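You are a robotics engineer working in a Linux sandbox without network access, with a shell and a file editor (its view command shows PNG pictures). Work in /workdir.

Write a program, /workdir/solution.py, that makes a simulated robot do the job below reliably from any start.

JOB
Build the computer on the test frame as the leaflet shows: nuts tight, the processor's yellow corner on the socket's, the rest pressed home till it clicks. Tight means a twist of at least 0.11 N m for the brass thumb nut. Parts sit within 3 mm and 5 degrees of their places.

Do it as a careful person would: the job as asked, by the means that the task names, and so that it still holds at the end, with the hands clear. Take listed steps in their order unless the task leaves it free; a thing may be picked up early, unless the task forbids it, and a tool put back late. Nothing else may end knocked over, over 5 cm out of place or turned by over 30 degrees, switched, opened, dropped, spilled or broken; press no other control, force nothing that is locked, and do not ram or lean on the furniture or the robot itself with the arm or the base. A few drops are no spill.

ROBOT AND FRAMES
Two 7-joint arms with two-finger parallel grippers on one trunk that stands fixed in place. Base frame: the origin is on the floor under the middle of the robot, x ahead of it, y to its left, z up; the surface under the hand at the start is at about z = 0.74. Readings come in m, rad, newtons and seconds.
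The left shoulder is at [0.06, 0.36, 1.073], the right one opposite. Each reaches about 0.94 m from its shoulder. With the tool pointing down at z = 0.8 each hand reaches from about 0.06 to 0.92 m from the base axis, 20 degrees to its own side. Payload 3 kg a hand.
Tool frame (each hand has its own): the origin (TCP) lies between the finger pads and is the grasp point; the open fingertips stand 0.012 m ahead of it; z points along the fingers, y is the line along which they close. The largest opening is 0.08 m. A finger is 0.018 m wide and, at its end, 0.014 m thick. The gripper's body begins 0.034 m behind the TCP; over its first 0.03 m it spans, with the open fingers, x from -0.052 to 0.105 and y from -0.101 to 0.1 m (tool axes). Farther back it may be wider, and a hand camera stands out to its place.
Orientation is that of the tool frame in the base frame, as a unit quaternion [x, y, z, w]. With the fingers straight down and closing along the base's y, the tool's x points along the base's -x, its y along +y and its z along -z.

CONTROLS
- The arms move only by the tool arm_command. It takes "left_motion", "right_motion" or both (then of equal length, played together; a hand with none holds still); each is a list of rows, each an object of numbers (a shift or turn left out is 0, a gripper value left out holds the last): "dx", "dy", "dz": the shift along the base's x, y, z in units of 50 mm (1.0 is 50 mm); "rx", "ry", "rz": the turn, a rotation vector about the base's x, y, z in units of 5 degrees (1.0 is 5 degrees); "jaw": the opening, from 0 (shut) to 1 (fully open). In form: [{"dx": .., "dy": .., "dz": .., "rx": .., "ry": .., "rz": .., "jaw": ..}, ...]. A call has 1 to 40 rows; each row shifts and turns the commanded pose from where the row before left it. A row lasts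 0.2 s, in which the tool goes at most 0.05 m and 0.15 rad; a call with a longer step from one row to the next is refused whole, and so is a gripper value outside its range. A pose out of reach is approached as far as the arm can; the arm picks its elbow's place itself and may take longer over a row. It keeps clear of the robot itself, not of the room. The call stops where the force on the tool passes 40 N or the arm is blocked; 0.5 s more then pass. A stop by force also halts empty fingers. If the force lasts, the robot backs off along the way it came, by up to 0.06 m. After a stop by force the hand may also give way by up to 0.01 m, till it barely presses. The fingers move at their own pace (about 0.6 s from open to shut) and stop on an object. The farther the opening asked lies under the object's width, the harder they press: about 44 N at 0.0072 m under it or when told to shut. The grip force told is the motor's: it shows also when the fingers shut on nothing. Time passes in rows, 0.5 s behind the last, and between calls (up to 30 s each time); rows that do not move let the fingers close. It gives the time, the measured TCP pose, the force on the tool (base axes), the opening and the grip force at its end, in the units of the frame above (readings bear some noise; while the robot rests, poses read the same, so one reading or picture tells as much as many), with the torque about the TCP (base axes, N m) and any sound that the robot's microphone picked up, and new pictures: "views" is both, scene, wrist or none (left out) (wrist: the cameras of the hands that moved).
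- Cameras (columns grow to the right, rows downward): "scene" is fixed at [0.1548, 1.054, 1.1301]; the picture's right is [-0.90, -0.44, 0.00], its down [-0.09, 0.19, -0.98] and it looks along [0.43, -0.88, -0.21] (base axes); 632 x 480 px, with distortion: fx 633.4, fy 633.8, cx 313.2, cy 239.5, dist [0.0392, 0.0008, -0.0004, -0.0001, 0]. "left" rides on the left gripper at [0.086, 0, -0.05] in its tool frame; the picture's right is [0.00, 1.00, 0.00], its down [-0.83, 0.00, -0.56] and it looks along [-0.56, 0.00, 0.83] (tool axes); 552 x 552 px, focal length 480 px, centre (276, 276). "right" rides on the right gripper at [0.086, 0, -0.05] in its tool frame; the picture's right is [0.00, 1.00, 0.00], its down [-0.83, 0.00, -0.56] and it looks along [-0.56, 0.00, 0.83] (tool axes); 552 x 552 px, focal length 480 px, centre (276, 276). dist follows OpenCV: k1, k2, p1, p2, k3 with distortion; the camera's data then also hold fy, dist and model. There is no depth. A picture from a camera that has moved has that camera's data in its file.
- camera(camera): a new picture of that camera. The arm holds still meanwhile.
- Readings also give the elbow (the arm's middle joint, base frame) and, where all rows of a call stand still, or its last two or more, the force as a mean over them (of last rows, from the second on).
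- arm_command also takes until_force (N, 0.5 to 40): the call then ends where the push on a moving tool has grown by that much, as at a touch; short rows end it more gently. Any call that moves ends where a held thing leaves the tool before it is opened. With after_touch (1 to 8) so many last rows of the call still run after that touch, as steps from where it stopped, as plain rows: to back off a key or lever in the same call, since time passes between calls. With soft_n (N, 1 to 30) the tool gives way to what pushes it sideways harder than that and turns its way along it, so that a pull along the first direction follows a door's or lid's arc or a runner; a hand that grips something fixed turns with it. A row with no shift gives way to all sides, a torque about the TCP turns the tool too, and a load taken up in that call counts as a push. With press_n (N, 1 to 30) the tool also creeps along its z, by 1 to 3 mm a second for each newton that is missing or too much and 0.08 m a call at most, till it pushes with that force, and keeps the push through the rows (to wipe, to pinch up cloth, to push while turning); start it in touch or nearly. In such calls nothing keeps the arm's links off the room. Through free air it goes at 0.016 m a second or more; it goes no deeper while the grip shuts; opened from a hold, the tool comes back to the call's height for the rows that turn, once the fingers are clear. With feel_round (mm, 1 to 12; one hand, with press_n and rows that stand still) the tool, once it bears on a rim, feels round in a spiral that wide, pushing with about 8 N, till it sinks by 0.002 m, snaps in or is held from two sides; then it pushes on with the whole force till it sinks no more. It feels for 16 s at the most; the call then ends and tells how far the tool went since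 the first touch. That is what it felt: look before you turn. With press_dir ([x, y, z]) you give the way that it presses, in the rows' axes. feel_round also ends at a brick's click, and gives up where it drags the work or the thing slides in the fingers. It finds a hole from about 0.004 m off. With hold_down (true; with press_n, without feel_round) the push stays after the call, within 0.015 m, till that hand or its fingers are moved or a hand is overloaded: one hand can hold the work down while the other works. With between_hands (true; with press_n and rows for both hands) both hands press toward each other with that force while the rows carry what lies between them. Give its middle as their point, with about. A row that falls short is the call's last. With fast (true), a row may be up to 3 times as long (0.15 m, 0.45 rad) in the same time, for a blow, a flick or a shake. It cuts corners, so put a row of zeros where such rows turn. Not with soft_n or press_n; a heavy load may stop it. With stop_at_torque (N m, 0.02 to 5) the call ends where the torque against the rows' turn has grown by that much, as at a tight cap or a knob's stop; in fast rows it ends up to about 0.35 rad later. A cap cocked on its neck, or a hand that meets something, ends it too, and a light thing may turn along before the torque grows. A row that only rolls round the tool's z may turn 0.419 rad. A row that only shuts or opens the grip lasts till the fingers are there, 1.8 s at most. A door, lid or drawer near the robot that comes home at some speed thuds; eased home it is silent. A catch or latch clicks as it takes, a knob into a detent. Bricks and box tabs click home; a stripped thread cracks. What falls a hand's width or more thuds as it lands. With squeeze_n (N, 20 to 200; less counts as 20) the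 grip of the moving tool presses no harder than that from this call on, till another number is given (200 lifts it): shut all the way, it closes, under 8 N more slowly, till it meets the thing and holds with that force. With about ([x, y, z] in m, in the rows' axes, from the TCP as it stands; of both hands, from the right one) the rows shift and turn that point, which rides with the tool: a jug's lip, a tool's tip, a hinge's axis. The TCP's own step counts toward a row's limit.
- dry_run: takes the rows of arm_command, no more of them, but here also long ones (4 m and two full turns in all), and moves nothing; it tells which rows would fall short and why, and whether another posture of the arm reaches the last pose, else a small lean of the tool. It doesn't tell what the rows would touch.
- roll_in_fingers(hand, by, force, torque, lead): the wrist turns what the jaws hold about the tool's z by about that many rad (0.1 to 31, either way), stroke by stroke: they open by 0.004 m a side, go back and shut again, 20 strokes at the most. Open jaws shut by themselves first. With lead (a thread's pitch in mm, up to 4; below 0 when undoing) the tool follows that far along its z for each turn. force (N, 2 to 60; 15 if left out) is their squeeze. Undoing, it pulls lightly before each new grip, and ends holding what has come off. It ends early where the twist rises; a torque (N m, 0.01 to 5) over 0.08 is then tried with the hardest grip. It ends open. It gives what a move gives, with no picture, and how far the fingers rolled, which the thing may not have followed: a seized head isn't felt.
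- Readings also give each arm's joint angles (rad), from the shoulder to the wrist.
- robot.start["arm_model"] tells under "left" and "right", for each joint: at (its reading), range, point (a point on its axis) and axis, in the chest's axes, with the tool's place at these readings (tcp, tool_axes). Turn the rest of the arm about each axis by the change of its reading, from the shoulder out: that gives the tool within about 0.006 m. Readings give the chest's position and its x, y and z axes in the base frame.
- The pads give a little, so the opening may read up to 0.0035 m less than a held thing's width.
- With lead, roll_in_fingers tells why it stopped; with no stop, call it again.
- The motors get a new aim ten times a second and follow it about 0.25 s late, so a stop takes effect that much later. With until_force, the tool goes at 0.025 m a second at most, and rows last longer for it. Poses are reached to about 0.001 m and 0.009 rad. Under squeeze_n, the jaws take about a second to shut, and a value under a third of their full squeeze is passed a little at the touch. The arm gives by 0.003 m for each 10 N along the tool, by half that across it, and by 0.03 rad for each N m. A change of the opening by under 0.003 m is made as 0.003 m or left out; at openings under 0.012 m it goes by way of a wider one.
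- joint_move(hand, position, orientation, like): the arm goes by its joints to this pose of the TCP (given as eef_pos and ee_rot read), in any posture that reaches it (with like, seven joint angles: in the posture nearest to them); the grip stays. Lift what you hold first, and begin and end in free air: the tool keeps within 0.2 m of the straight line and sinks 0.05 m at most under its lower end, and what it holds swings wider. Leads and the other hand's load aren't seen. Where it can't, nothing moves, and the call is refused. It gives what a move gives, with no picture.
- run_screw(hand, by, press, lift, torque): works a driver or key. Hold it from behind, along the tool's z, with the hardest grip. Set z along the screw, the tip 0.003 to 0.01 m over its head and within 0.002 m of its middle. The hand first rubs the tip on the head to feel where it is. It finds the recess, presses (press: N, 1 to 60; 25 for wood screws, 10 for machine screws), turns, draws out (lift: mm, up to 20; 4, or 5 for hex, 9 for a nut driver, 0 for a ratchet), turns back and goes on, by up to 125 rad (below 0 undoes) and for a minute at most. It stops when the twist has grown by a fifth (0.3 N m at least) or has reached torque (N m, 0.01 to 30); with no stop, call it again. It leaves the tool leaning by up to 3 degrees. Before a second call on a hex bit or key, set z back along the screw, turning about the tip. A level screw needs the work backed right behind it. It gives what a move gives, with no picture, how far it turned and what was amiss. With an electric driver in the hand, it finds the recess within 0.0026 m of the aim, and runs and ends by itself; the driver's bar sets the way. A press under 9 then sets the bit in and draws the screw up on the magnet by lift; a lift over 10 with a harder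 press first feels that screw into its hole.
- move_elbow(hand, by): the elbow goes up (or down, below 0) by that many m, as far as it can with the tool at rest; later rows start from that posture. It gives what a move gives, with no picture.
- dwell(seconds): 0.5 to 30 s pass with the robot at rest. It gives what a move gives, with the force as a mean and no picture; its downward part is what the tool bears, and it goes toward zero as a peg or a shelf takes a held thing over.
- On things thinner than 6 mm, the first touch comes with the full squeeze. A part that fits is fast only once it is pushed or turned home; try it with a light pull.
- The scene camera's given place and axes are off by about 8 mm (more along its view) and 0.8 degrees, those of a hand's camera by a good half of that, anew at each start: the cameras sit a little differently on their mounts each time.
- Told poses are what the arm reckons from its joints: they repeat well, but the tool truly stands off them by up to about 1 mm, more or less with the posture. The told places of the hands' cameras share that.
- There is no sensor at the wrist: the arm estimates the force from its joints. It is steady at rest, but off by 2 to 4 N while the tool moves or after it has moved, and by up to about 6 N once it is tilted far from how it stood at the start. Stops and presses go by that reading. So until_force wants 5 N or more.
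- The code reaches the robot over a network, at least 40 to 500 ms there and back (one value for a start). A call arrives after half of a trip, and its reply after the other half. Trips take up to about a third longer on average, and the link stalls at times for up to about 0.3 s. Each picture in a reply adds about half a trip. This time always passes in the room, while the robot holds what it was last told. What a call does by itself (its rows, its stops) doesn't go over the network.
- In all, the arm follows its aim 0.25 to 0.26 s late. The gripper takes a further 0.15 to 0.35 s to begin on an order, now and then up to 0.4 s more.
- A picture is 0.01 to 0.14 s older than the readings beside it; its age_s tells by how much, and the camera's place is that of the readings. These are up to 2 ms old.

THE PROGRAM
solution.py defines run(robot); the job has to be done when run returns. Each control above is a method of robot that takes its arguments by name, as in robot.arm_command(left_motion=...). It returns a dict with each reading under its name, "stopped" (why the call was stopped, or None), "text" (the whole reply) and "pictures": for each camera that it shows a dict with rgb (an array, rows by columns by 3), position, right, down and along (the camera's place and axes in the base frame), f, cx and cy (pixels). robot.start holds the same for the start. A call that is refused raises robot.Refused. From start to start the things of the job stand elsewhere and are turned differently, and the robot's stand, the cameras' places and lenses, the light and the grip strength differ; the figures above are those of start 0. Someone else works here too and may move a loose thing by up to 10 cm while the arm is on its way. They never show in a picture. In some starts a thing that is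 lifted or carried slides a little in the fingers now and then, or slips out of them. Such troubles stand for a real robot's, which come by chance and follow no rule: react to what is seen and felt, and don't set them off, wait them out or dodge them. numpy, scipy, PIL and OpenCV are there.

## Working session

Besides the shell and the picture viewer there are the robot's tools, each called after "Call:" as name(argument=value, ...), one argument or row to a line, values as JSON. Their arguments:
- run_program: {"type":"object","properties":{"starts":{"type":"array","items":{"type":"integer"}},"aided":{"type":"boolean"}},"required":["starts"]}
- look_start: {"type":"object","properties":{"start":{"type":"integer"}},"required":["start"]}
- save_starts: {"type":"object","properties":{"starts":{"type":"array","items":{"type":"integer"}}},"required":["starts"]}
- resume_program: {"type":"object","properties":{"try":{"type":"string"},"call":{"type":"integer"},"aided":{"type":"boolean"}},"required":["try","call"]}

Start 0 reads:
time: 0.0
left_eef_pos: [0.5953, 0.3206, 0.9817]
left_ee_rot: [0.0, 1.0, 0.0, 0.0]
left_force: [0.0, 0.0, 0.0]
left_wrist_torque: [0.0, 0.0, 0.0]
left_grip_width: 0.0801
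left_grip_force: 0.1
left_joint angles: [0.098, 0.077, -0.024, 2.22, 0.002, 0.845, 0.072]
left_elbow: [0.1659, 0.352, 1.3821]
right_eef_pos: [0.4612, -0.2353, 0.9818]
right_ee_rot: [-0.002, 1.0, 0.0, 0.0]
right_force: [0.0, 0.0, 0.0]
right_wrist_torque: [0.0, 0.0, 0.0]
right_grip_width: 0.0801
right_grip_force: 0.0
right_joint angles: [0.154, -0.257, 0.15, 2.602, 0.052, 0.794, 0.26]
right_elbow: [0.0571, -0.348, 1.3988]
chest position: [0.0001, -0.0, 1.0728]
chest axes: [[1.0, 0.0, 0.0], [0.0, 1.0, 0.0], [0.0, 0.0, 1.0]]
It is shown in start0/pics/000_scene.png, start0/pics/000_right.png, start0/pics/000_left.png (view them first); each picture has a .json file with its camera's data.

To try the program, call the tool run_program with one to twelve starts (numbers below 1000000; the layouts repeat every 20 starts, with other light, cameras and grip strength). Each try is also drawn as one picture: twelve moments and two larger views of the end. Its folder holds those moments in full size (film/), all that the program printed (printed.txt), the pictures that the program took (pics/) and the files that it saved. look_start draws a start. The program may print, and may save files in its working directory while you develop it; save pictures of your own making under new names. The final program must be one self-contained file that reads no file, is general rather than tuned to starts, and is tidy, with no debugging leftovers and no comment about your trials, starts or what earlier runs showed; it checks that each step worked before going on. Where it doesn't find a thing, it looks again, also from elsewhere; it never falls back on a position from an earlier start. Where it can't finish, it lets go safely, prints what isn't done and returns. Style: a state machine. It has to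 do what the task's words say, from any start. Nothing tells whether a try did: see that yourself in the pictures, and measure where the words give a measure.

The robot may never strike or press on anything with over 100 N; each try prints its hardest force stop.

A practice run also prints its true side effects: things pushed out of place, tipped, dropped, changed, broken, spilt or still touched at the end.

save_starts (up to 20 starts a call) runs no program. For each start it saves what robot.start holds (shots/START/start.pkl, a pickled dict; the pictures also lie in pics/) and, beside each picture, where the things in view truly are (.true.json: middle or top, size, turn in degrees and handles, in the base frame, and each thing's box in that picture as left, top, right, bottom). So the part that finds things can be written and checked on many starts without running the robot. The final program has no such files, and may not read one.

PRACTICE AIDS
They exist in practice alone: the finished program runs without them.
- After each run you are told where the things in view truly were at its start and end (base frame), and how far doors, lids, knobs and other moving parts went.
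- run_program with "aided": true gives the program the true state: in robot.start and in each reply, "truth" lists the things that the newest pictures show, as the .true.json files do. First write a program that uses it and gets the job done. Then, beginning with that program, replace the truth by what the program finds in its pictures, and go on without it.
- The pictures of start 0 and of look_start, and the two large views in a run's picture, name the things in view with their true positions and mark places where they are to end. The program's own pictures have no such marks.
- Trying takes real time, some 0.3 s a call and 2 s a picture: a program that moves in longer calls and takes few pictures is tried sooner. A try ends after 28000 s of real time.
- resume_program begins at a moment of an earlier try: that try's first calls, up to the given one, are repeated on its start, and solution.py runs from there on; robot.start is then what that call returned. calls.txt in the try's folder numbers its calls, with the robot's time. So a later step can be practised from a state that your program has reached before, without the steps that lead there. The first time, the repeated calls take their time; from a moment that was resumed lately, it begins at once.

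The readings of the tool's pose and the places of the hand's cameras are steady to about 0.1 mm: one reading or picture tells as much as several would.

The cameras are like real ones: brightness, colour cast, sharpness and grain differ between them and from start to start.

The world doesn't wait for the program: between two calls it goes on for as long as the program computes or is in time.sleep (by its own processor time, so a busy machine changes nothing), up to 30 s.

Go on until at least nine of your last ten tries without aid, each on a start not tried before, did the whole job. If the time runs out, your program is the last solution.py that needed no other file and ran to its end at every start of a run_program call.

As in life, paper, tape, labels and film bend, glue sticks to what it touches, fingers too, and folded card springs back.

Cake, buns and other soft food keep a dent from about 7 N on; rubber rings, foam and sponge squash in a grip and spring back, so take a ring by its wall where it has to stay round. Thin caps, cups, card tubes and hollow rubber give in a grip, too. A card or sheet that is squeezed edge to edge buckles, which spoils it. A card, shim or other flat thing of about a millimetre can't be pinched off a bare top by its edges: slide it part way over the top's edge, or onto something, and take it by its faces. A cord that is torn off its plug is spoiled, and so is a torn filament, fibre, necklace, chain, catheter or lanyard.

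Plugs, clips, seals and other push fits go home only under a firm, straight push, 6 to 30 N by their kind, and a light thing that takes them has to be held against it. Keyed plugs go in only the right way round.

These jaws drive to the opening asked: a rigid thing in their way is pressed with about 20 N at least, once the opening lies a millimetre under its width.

```bash
cd /workdir; ls -laR . | head -50; cat start0/pics/*.json; nproc; free -g; python3 -c "import cv2, scipy, numpy; print(cv2.__version__, scipy.__version__, numpy.__version__)"
```

```text
.:
total 16
drwxr-xr-x  4 agent agent 4096 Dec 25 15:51 .
drwxr-xr-x 22 root  root  4096 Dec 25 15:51 ..
drwxr-xr-x  2 agent agent 4096 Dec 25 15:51 pics
drwxr-xr-x  3 agent agent 4096 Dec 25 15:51 start0

./pics:
total 8
drwxr-xr-x 2 agent agent 4096 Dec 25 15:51 .
drwxr-xr-x 4 agent agent 4096 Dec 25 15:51 ..

./start0:
total 12
drwxr-xr-x 3 agent agent 4096 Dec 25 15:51 .
drwxr-xr-x 4 agent agent 4096 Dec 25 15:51 ..
drwxr-xr-x 2 agent agent 4096 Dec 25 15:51 pics

./start0/pics:
total 1236
drwxr-xr-x 2 agent agent   4096 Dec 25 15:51 .
drwxr-xr-x 3 agent agent   4096 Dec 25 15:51 ..
-rw-r--r-- 1 agent agent    195 Jan  1  1970 000_left.json
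-rw-r--r-- 1 agent agent 366965 Jan  1  1970 000_left.png
-rw-r--r-- 1 agent agent    193 Jan  1  1970 000_right.json
-rw-r--r-- 1 agent agent 424443 Jan  1  1970 000_right.png
-rw-r--r-- 1 agent agent    276 Jan  1  1970 000_scene.json
-rw-r--r-- 1 agent agent 448025 Jan  1  1970 000_scene.png
{"position": [0.5088, 0.3195, 1.0321], "right": [-0.002, 1.0, -0.0012], "down": [0.8264, 0.0024, 0.5631], "along": [0.5631, 0.0002, -0.8264], "f": 480.0, "cx": 276.0, "cy": 276.0, "age_s": 0.047}{"position": [0.375, -0.236, 1.0319], "right": [-0.0043, 1.0, -0.0021], "down": [0.8264, 0.0048, 0.563], "along": [0.563, 0.0007, -0.8264], "f": 480.0, "cx": 276.0, "cy": 276.0, "age_s": 0.021}{"position": [0.1548, 1.054, 1.1301], "right": [-0.8963, -0.4434, 0.0], "down": [-0.0922, 0.1865, -0.9781], "along": [0.4337, -0.8767, -0.208], "f": 633.4, "cx": 313.2, "cy": 239.5, "fy": 633.8, "dist": [0.0392, 0.0008, -0.0004, -0.0001, 0], "model": "radial", "age_s": 0.027}2
               total        used        free      shared  buff/cache   available
Mem:               3           0           3           0           0           3
Swap:              0           0           0
4.12.0 1.16.1 2.3.5
```

View /workdir/start0/pics/000_scene.png

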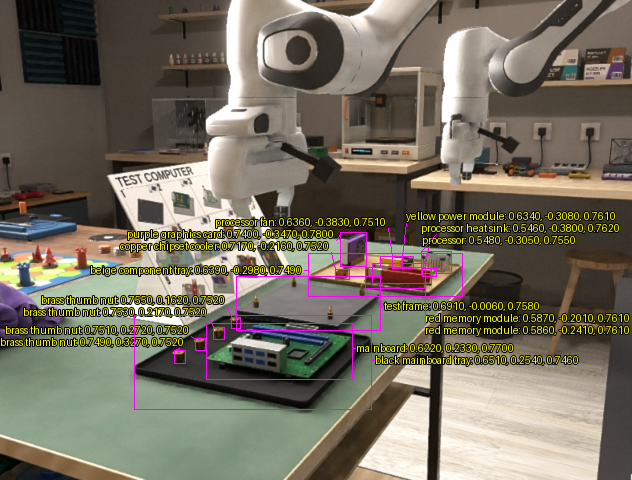

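View /workdir/start0/pics/000_right.png

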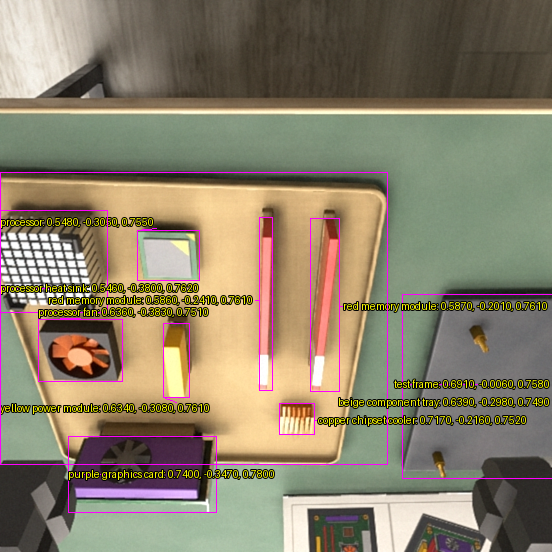

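View /workdir/start0/pics/000_left.png

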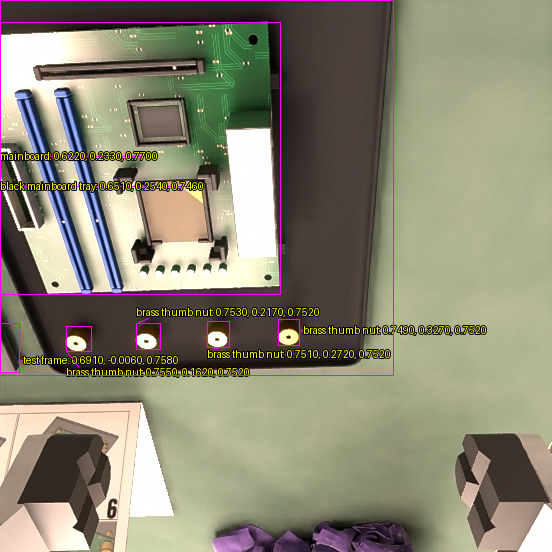

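Call:
save_starts(
  starts=[0,1,2,3,4,5,6,7,8,9,10,11,12,13,14,15,16,17,18,19],
)

```text
shots/0: start.pkl, pics/000_scene.true.json, pics/000_right.true.json, pics/000_left.true.json
shots/1: start.pkl, pics/000_scene.true.json, pics/000_right.true.json, pics/000_left.true.json
shots/2: start.pkl, pics/000_scene.true.json, pics/000_right.true.json, pics/000_left.true.json
shots/3: start.pkl, pics/000_scene.true.json, pics/000_right.true.json, pics/000_left.true.json
shots/4: start.pkl, pics/000_scene.true.json, pics/000_right.true.json, pics/000_left.true.json
shots/5: start.pkl, pics/000_scene.true.json, pics/000_right.true.json, pics/000_left.true.json
shots/6: start.pkl, pics/000_scene.true.json, pics/000_right.true.json, pics/000_left.true.json
shots/7: start.pkl, pics/000_scene.true.json, pics/000_right.true.json, pics/000_left.true.json
shots/8: start.pkl, pics/000_scene.true.json, pics/000_right.true.json, pics/000_left.true.json
shots/9: start.pkl, pics/000_scene.true.json, pics/000_right.true.json, pics/000_left.true.json
shots/10: start.pkl, pics/000_scene.true.json, pics/000_right.true.json, pics/000_left.true.json
shots/11: start.pkl, pics/000_scene.true.json, pics/000_right.true.json, pics/000_left.true.json
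shots/12: start.pkl, pics/000_scene.true.json, pics/000_right.true.json, pics/000_left.true.json
shots/13: start.pkl, pics/000_scene.true.json, pics/000_right.true.json, pics/000_left.true.json
shots/14: start.pkl, pics/000_scene.true.json, pics/000_right.true.json, pics/000_left.true.json
shots/15: start.pkl, pics/000_scene.true.json, pics/000_right.true.json, pics/000_left.true.json
shots/16: start.pkl, pics/000_scene.true.json, pics/000_right.true.json, pics/000_left.true.json
shots/17: start.pkl, pics/000_scene.true.json, pics/000_right.true.json, pics/000_left.true.json
shots/18: start.pkl, pics/000_scene.true.json, pics/000_right.true.json, pics/000_left.true.json
shots/19: start.pkl, pics/000_scene.true.json, pics/000_right.true.json, pics/000_left.true.json
```

```bash
cd /workdir; ls -R shots/0; cat shots/0/pics/000_scene.true.json; echo; python3 -c "
import pickle
d=pickle.load(open('shots/0/start.pkl','rb'))
for k,v in d.items():
    if k=='pictures':
        for c,p in v.items(): print(c,{a:(b.shape if hasattr(b,'shape') else b) for a,b in p.items()})
    else: print(k,v)
"; python3 -c "import torch" ; python3 -c "import sklearn"; python3 -c "import matplotlib"; pip list 2>/dev/null; which gcc g++
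```

```text
shots/0:
pics
start.pkl

shots/0/pics:
000_left.json
000_left.png
000_left.true.json
000_right.json
000_right.png
000_right.true.json
000_scene.json
000_scene.png
000_scene.true.json
{"time_s": 0.0, "things": [{"name": "test frame", "centre": [0.691, -0.006, 0.758], "size": [0.21, 0.21, 0.036], "yaw": -180.0, "tilt": 0, "foot_top_z": [0.74, 0.776], "box": [236, 276, 380, 330]}, {"name": "mainboard", "centre": [0.622, 0.233, 0.77], "size": [0.17, 0.17, 0.034], "yaw": -88.0, "tilt": 0, "foot_top_z": [0.753, 0.787], "box": [206, 323, 352, 379]}, {"name": "processor", "centre": [0.548, -0.305, 0.755], "size": [0.038, 0.038, 0.005], "yaw": -92.0, "tilt": 0, "foot_top_z": [0.753, 0.758], "box": [422, 268, 436, 276]}, {"name": "brass thumb nut", "centre": [0.749, 0.327, 0.752], "size": [0.016, 0.016, 0.016], "yaw": -88.0, "tilt": 0, "foot_top_z": [0.744, 0.76], "box": [174, 350, 185, 363]}, {"name": "brass thumb nut", "centre": [0.751, 0.272, 0.752], "size": [0.016, 0.016, 0.016], "yaw": -88.0, "tilt": 0, "foot_top_z": [0.744, 0.76], "box": [195, 338, 205, 350]}, {"name": "brass thumb nut", "centre": [0.753, 0.217, 0.752], "size": [0.016, 0.016, 0.016], "yaw": -88.0, "tilt": 0, "foot_top_z": [0.744, 0.76], "box": [213, 327, 224, 339]}, {"name": "brass thumb nut", "centre": [0.755, 0.162, 0.752], "size": [0.016, 0.016, 0.016], "yaw": -88.0, "tilt": 0, "foot_top_z": [0.744, 0.76], "box": [231, 317, 240, 328]}, {"name": "processor heat sink", "centre": [0.546, -0.38, 0.762], "size": [0.056, 0.056, 0.036], "yaw": -92.0, "tilt": 0, "foot_top_z": [0.744, 0.78], "box": [421, 251, 451, 273]}, {"name": "processor fan", "centre": [0.636, -0.383, 0.751], "size": [0.05, 0.05, 0.015], "yaw": -92.0, "tilt": 0, "foot_top_z": [0.744, 0.759], "box": [392, 256, 413, 268]}, {"name":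 "copper chipset cooler", "centre": [0.717, -0.216, 0.752], "size": [0.028, 0.022, 0.016], "yaw": -92.0, "tilt": 0, "foot_top_z": [0.744, 0.76], "box": [335, 269, 349, 279]}, {"name": "yellow power module", "centre": [0.634, -0.308, 0.761], "size": [0.012, 0.052, 0.034], "yaw": -92.0, "tilt": 0, "foot_top_z": [0.744, 0.778], "box": [380, 256, 402, 267]}, {"name": "red memory module", "centre": [0.587, -0.201, 0.761], "size": [0.006, 0.133, 0.033], "yaw": -92.0, "tilt": 0, "foot_top_z": [0.744, 0.777], "box": [365, 267, 425, 288]}, {"name": "red memory module", "centre": [0.586, -0.241, 0.761], "size": [0.006, 0.133, 0.033], "yaw": -92.0, "tilt": 0, "foot_top_z": [0.744, 0.777], "box": [372, 263, 431, 283]}, {"name": "purple graphics card", "centre": [0.74, -0.347, 0.78], "size": [0.12, 0.017, 0.072], "yaw": -92.0, "tilt": 1, "foot_top_z": [0.744, 0.817], "box": [340, 232, 366, 266]}, {"name": "black mainboard tray", "centre": [0.651, 0.254, 0.746], "size": [0.26, 0.285, 0.013], "yaw": -88.0, "tilt": 0, "foot_top_z": [0.74, 0.753], "box": [134, 315, 371, 409]}, {"name": "beige component tray", "centre": [0.639, -0.298, 0.749], "size": [0.26, 0.285, 0.018], "yaw": -92.0, "tilt": 0, "foot_top_z": [0.74, 0.758], "box": [308, 253, 462, 296]}]}
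stopped None
text time: 0.0
left_eef_pos: [0.5953, 0.3206, 0.9817]
left_ee_rot: [0.0, 1.0, 0.0, 0.0]
left_force: [0.0, 0.0, 0.0]
left_wrist_torque: [0.0, 0.0, 0.0]
left_grip_width: 0.0801
left_grip_force: 0.1
left_joint angles: [0.098, 0.077, -0.024, 2.22, 0.002, 0.845, 0.072]
left_elbow: [0.1659, 0.352, 1.3821]
right_eef_pos: [0.4612, -0.2353, 0.9818]
right_ee_rot: [-0.002, 1.0, 0.0, 0.0]
right_force: [0.0, 0.0, 0.0]
right_wrist_torque: [0.0, 0.0, 0.0]
right_grip_width: 0.0801
right_grip_force: 0.0
right_joint angles: [0.154, -0.257, 0.15, 2.602, 0.052, 0.794, 0.26]
right_elbow: [0.0571, -0.348, 1.3988]
chest position: [0.0001, -0.0, 1.0728]
chest axes: [[1.0, 0.0, 0.0], [0.0, 1.0, 0.0], [0.0, 0.0, 1.0]]
time 0.0
left_eef_pos [0.5953, 0.3206, 0.9817]
left_ee_rot [0.0, 1.0, 0.0, 0.0]
left_force [0.0, 0.0, 0.0]
left_wrist_torque [0.0, 0.0, 0.0]
left_grip_width 0.0801
left_grip_force 0.1
left_joint angles [0.098, 0.077, -0.024, 2.22, 0.002, 0.845, 0.072]
left_elbow [0.1659, 0.352, 1.3821]
right_eef_pos [0.4612, -0.2353, 0.9818]
right_ee_rot [-0.002, 1.0, 0.0, 0.0]
right_force [0.0, 0.0, 0.0]
right_wrist_torque [0.0, 0.0, 0.0]
right_grip_width 0.0801
right_grip_force 0.0
right_joint angles [0.154, -0.257, 0.15, 2.602, 0.052, 0.794, 0.26]
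right_elbow [0.0571, -0.348, 1.3988]
chest position [0.0001, -0.0, 1.0728]
chest axes [[1.0, 0.0, 0.0], [0.0, 1.0, 0.0], [0.0, 0.0, 1.0]]
scene {'position': (3,), 'right': (3,), 'down': (3,), 'along': (3,), 'f': 633.4, 'cx': 313.2, 'cy': 239.5, 'fy': 633.8, 'dist': (5,), 'model': 'radial', 'age_s': 0.027, 'rgb': (480, 632, 3)}
right {'position': (3,), 'right': (3,), 'down': (3,), 'along': (3,), 'f': 480.0, 'cx': 276.0, 'cy': 276.0, 'age_s': 0.021, 'rgb': (552, 552, 3)}
left {'position': (3,), 'right': (3,), 'down': (3,), 'along': (3,), 'f': 480.0, 'cx': 276.0, 'cy': 276.0, 'age_s': 0.047, 'rgb': (552, 552, 3)}
arm_model {'left': {'at': [0.09809, 0.07714, -0.02478, 2.21919, 0.00244, 0.84526, 0.07226], 'range': [[-2.86234, 2.86234], [-1.72788, 1.72788], [-2.86234, 2.86234], [0.10472, 3.03687], [-2.86234, 2.86234], [-0.57596, 3.12414], [-3.64774, 2.07694]], 'point': [[0.06, 0.36, 0.0], [0.06, 0.36, 0.0], [0.0842, 0.3576, 0.3151], [0.1663, 0.3516, 0.3087], [0.5074, 0.3269, 0.1156], [0.5074, 0.3269, 0.1156], [0.5952, 0.3206, 0.0086]], 'axis': [[0.0, 0.0, -1.0], [0.0979, 0.9952, 0.0], [-0.0767, 0.0075, -0.997], [0.0733, 0.9973, 0.0019], [-0.7462, 0.0536, 0.6635], [0.0717, 0.9974, 0.0], [0.0001, 0.0, 1.0]], 'slides': [False, False, False, False, False, False, False], 'tcp': [0.5952, 0.3206, -0.0914], 'tool_axes': [[-1.0, -0.0005, 0.0001], [-0.0005, 1.0, 0.0], [-0.0001, 0.0, -1.0]]}, 'right': {'at': [0.15307, -0.25587, 0.15045, 2.60159, 0.05236, 0.79412, 0.25918], 'range': [[-2.86234, 2.86234], [-1.72788, 1.72788], [-2.86234, 2.86234], [0.10472, 3.03687], [-2.86234, 2.86234], [-0.57596, 3.12414], [-3.64774, 2.07694]], 'point': [[0.06, -0.36, 0.0], [0.06, -0.36, 0.0], [-0.019, -0.3722, 0.3057], [0.0571, -0.3479, 0.3264], [0.3762, -0.258, 0.1158], [0.3762, -0.258, 0.1158], [0.4612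, -0.2353, 0.0088]], 'axis': [[0.0, 0.0, 1.0], [-0.1525, 0.9883, 0.0], [-0.2501, -0.0386, 0.9674], [-0.2941, 0.955, -0.0379], [0.6888, 0.1842, -0.7012], [-0.259, 0.9659, -0.0007], [-0.0002, -0.0007, -1.0]], 'slides': [False, False, False, False, False, False, False], 'tcp': [0.4612, -0.2354, -0.0912], 'tool_axes': [[-1.0, -0.0028, 0.0002], [-0.0028, 1.0, -0.0007], [-0.0002, -0.0007, -1.0]]}}Traceback (most recent call last):
  File "<string>", line 1, in <module>
    import torch
ModuleNotFoundError: No module named 'torch'
Traceback (most recent call last):
  File "<string>", line 1, in <module>
    import sklearn
ModuleNotFoundError: No module named 'sklearn'
Traceback (most recent call last):
  File "<string>", line 1, in <module>
    import matplotlib
ModuleNotFoundError: No module named 'matplotlib'
which: no gcc in (/usr/local/sbin:/usr/local/bin:/usr/sbin:/usr/bin:/sbin:/bin)
which: no g++ in (/usr/local/sbin:/usr/local/bin:/usr/sbin:/usr/bin:/sbin:/bin)
```

```bash
cd /workdir; mkdir -p tmp; cat > tools.py <<'E'
import numpy as np, cv2, pickle, json
from PIL import Image
def mont(ims, cols, name, size=None):
    ims=[np.asarray(Image.open(i).convert('RGB')) if isinstance(i,str) else i for i in ims]
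    if size: ims=[cv2.resize(i,size,interpolation=cv2.INTER_AREA if size[0]<i.shape[1] else cv2.INTER_CUBIC) for i in ims]
    h=max(i.shape[0] for i in ims); w=max(i.shape[1] for i in ims)
    rows=(len(ims)+cols-1)//cols
    M=np.zeros((rows*h,cols*w,3),np.uint8)
    for k,i in enumerate(ims):
        M[k//cols*h:k//cols*h+i.shape[0],k%cols*w:k%cols*w+i.shape[1]]=i
    Image.fromarray(M).save(name)
E
python3 -c "
from tools import *
mont([f'shots/{i}/pics/000_scene.png' for i in range(20)],4,'tmp/scenes.png',(474,360))
mont([f'shots/{i}/pics/000_left.png' for i in range(20)],5,'tmp/lefts.png',(380,380))
mont([f'shots/{i}/pics/000_right.png' for i in range(20)],5,'tmp/rights.png',(380,380))
for i in range(20):
    d=pickle.load(open(f'shots/{i}/start.pkl','rb'))
    T={}
    for c in ['scene','left','right']:
        for t in json.load(open(f'shots/{i}/pics/000_{c}.true.json'))['things']:
            T[t['name']]=t
    print(i,d['left_eef_pos'],d['right_eef_pos'],[(n[:8],T[n]['centre'],T[n]['yaw']) for n in ['test frame','mainboard','beige component tray'] if n in T],len(T))
"
```

```text
0 [0.5953, 0.3206, 0.9817] [0.4612, -0.2353, 0.9818] [('test fra', [0.691, -0.006, 0.758], -180.0), ('mainboar', [0.622, 0.233, 0.77], -88.0), ('beige co', [0.639, -0.298, 0.749], -92.0)] 12
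1 [0.4065, 0.0571, 1.0882] [0.424, -0.3161, 1.0412] [('test fra', [0.445, -0.163, 0.758], -89.0), ('mainboar', [0.379, 0.086, 0.77], -130.0), ('beige co', [0.431, -0.477, 0.749], -86.0)] 12
2 [0.5944, 0.2686, 1.0048] [0.5139, -0.223, 1.0115] [('test fra', [0.588, 0.04, 0.758], -161.0), ('mainboar', [0.554, 0.315, 0.77], -93.0), ('beige co', [0.592, -0.277, 0.749], -97.0)] 12
3 [0.5692, 0.2145, 0.994] [0.5167, -0.2113, 1.0639] [('test fra', [0.483, -0.066, 0.758], -78.0), ('mainboar', [0.429, 0.279, 0.77], 166.0), ('beige co', [0.478, -0.341, 0.749], -91.0)] 12
4 [0.59, 0.024, 1.0551] [0.3941, -0.3755, 1.0891] [('test fra', [0.365, -0.16, 0.758], -177.0), ('mainboar', [0.38, 0.165, 0.77], -173.0), ('beige co', [0.404, -0.439, 0.749], -93.0)] 12
5 [0.6141, 0.1527, 1.0447] [0.5626, -0.3525, 1.0631] [('test fra', [0.417, -0.122, 0.758], 169.0), ('mainboar', [0.405, 0.148, 0.77], -93.0), ('beige co', [0.448, -0.403, 0.749], -91.0)] 12
6 [0.4058, 0.062, 1.0605] [0.466, -0.4673, 1.006] [('test fra', [0.41, -0.159, 0.758], -82.0), ('mainboar', [0.356, 0.126, 0.77], -98.0), ('beige co', [0.395, -0.474, 0.749], -92.0)] 12
7 [0.4823, 0.2315, 1.0126] [0.55, -0.1781, 1.0856] [('test fra', [0.468, -0.014, 0.758], -109.0), ('mainboar', [0.417, 0.289, 0.77], -111.0)] 12
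8 [0.4796, 0.0717, 1.0198] [0.4854, -0.3756, 1.0318] [('test fra', [0.382, -0.173, 0.758], -91.0), ('mainboar', [0.353, 0.162, 0.77], -178.0), ('beige co', [0.381, -0.474, 0.749], -96.0)] 12
9 [0.5897, 0.2228, 1.0836] [0.6155, -0.2911, 1.0814] [('test fra', [0.443, -0.018, 0.758], 77.0), ('mainboar', [0.39, 0.306, 0.77], 157.0), ('beige co', [0.453, -0.296, 0.749], -89.0)] 12
10 [0.589, 0.3136, 0.9829] [0.5816, -0.1839, 1.0139] [('test fra', [0.429, -0.025, 0.758], -86.0), ('mainboar', [0.409, 0.281, 0.77], -81.0)] 12
11 [0.4761, 0.2101, 1.0803] [0.5162, -0.1856, 1.0625] [('test fra', [0.505, 0.023, 0.758], -91.0), ('mainboar', [0.463, 0.283, 0.77], -95.0), ('beige co', [0.478, -0.312, 0.749], -85.0)] 12
12 [0.5186, 0.2599, 0.992] [0.5545, -0.2083, 1.0164] [('test fra', [0.458, -0.004, 0.758], -76.0), ('mainboar', [0.413, 0.268, 0.77], -89.0)] 12
13 [0.5792, 0.0343, 1.0243] [0.3979, -0.4205, 1.012] [('test fra', [0.394, -0.174, 0.758], -92.0), ('mainboar', [0.364, 0.092, 0.77], -92.0), ('beige co', [0.394, -0.456, 0.749], -91.0)] 12
14 [0.544, 0.0771, 0.9806] [0.5646, -0.3675, 1.0217] [('test fra', [0.391, -0.12, 0.758], 172.0), ('mainboar', [0.329, 0.149, 0.77], -137.0)] 12
15 [0.4808, 0.0645, 0.9944] [0.4519, -0.3787, 1.0522] [('test fra', [0.456, -0.113, 0.758], -92.0), ('mainboar', [0.412, 0.142, 0.77], -83.0), ('beige co', [0.443, -0.425, 0.749], -94.0)] 12
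16 [0.498, 0.1899, 1.0197] [0.6418, -0.2166, 1.0327] [('test fra', [0.639, -0.02, 0.758], 172.0), ('mainboar', [0.608, 0.249, 0.77], -92.0), ('beige co', [0.64, -0.291, 0.749], -87.0)] 12
17 [0.4986, 0.2059, 1.0102] [0.5785, -0.2164, 1.0238] [('test fra', [0.457, -0.007, 0.758], -72.0), ('mainboar', [0.479, 0.265, 0.77], -90.0), ('beige co', [0.488, -0.293, 0.749], -89.0)] 12
18 [0.5664, 0.0181, 0.991] [0.4196, -0.3795, 1.0065] [('test fra', [0.386, -0.166, 0.758], -87.0), ('mainboar', [0.355, 0.121, 0.77], -101.0), ('beige co', [0.403, -0.443, 0.749], -92.0)] 12
19 [0.5935, 0.1261, 1.0512] [0.5344, -0.4463, 1.0279] [('test fra', [0.447, -0.103, 0.758], -81.0), ('mainboar', [0.371, 0.22, 0.77], -175.0), ('beige co', [0.429, -0.433, 0.749], -87.0)] 12
```

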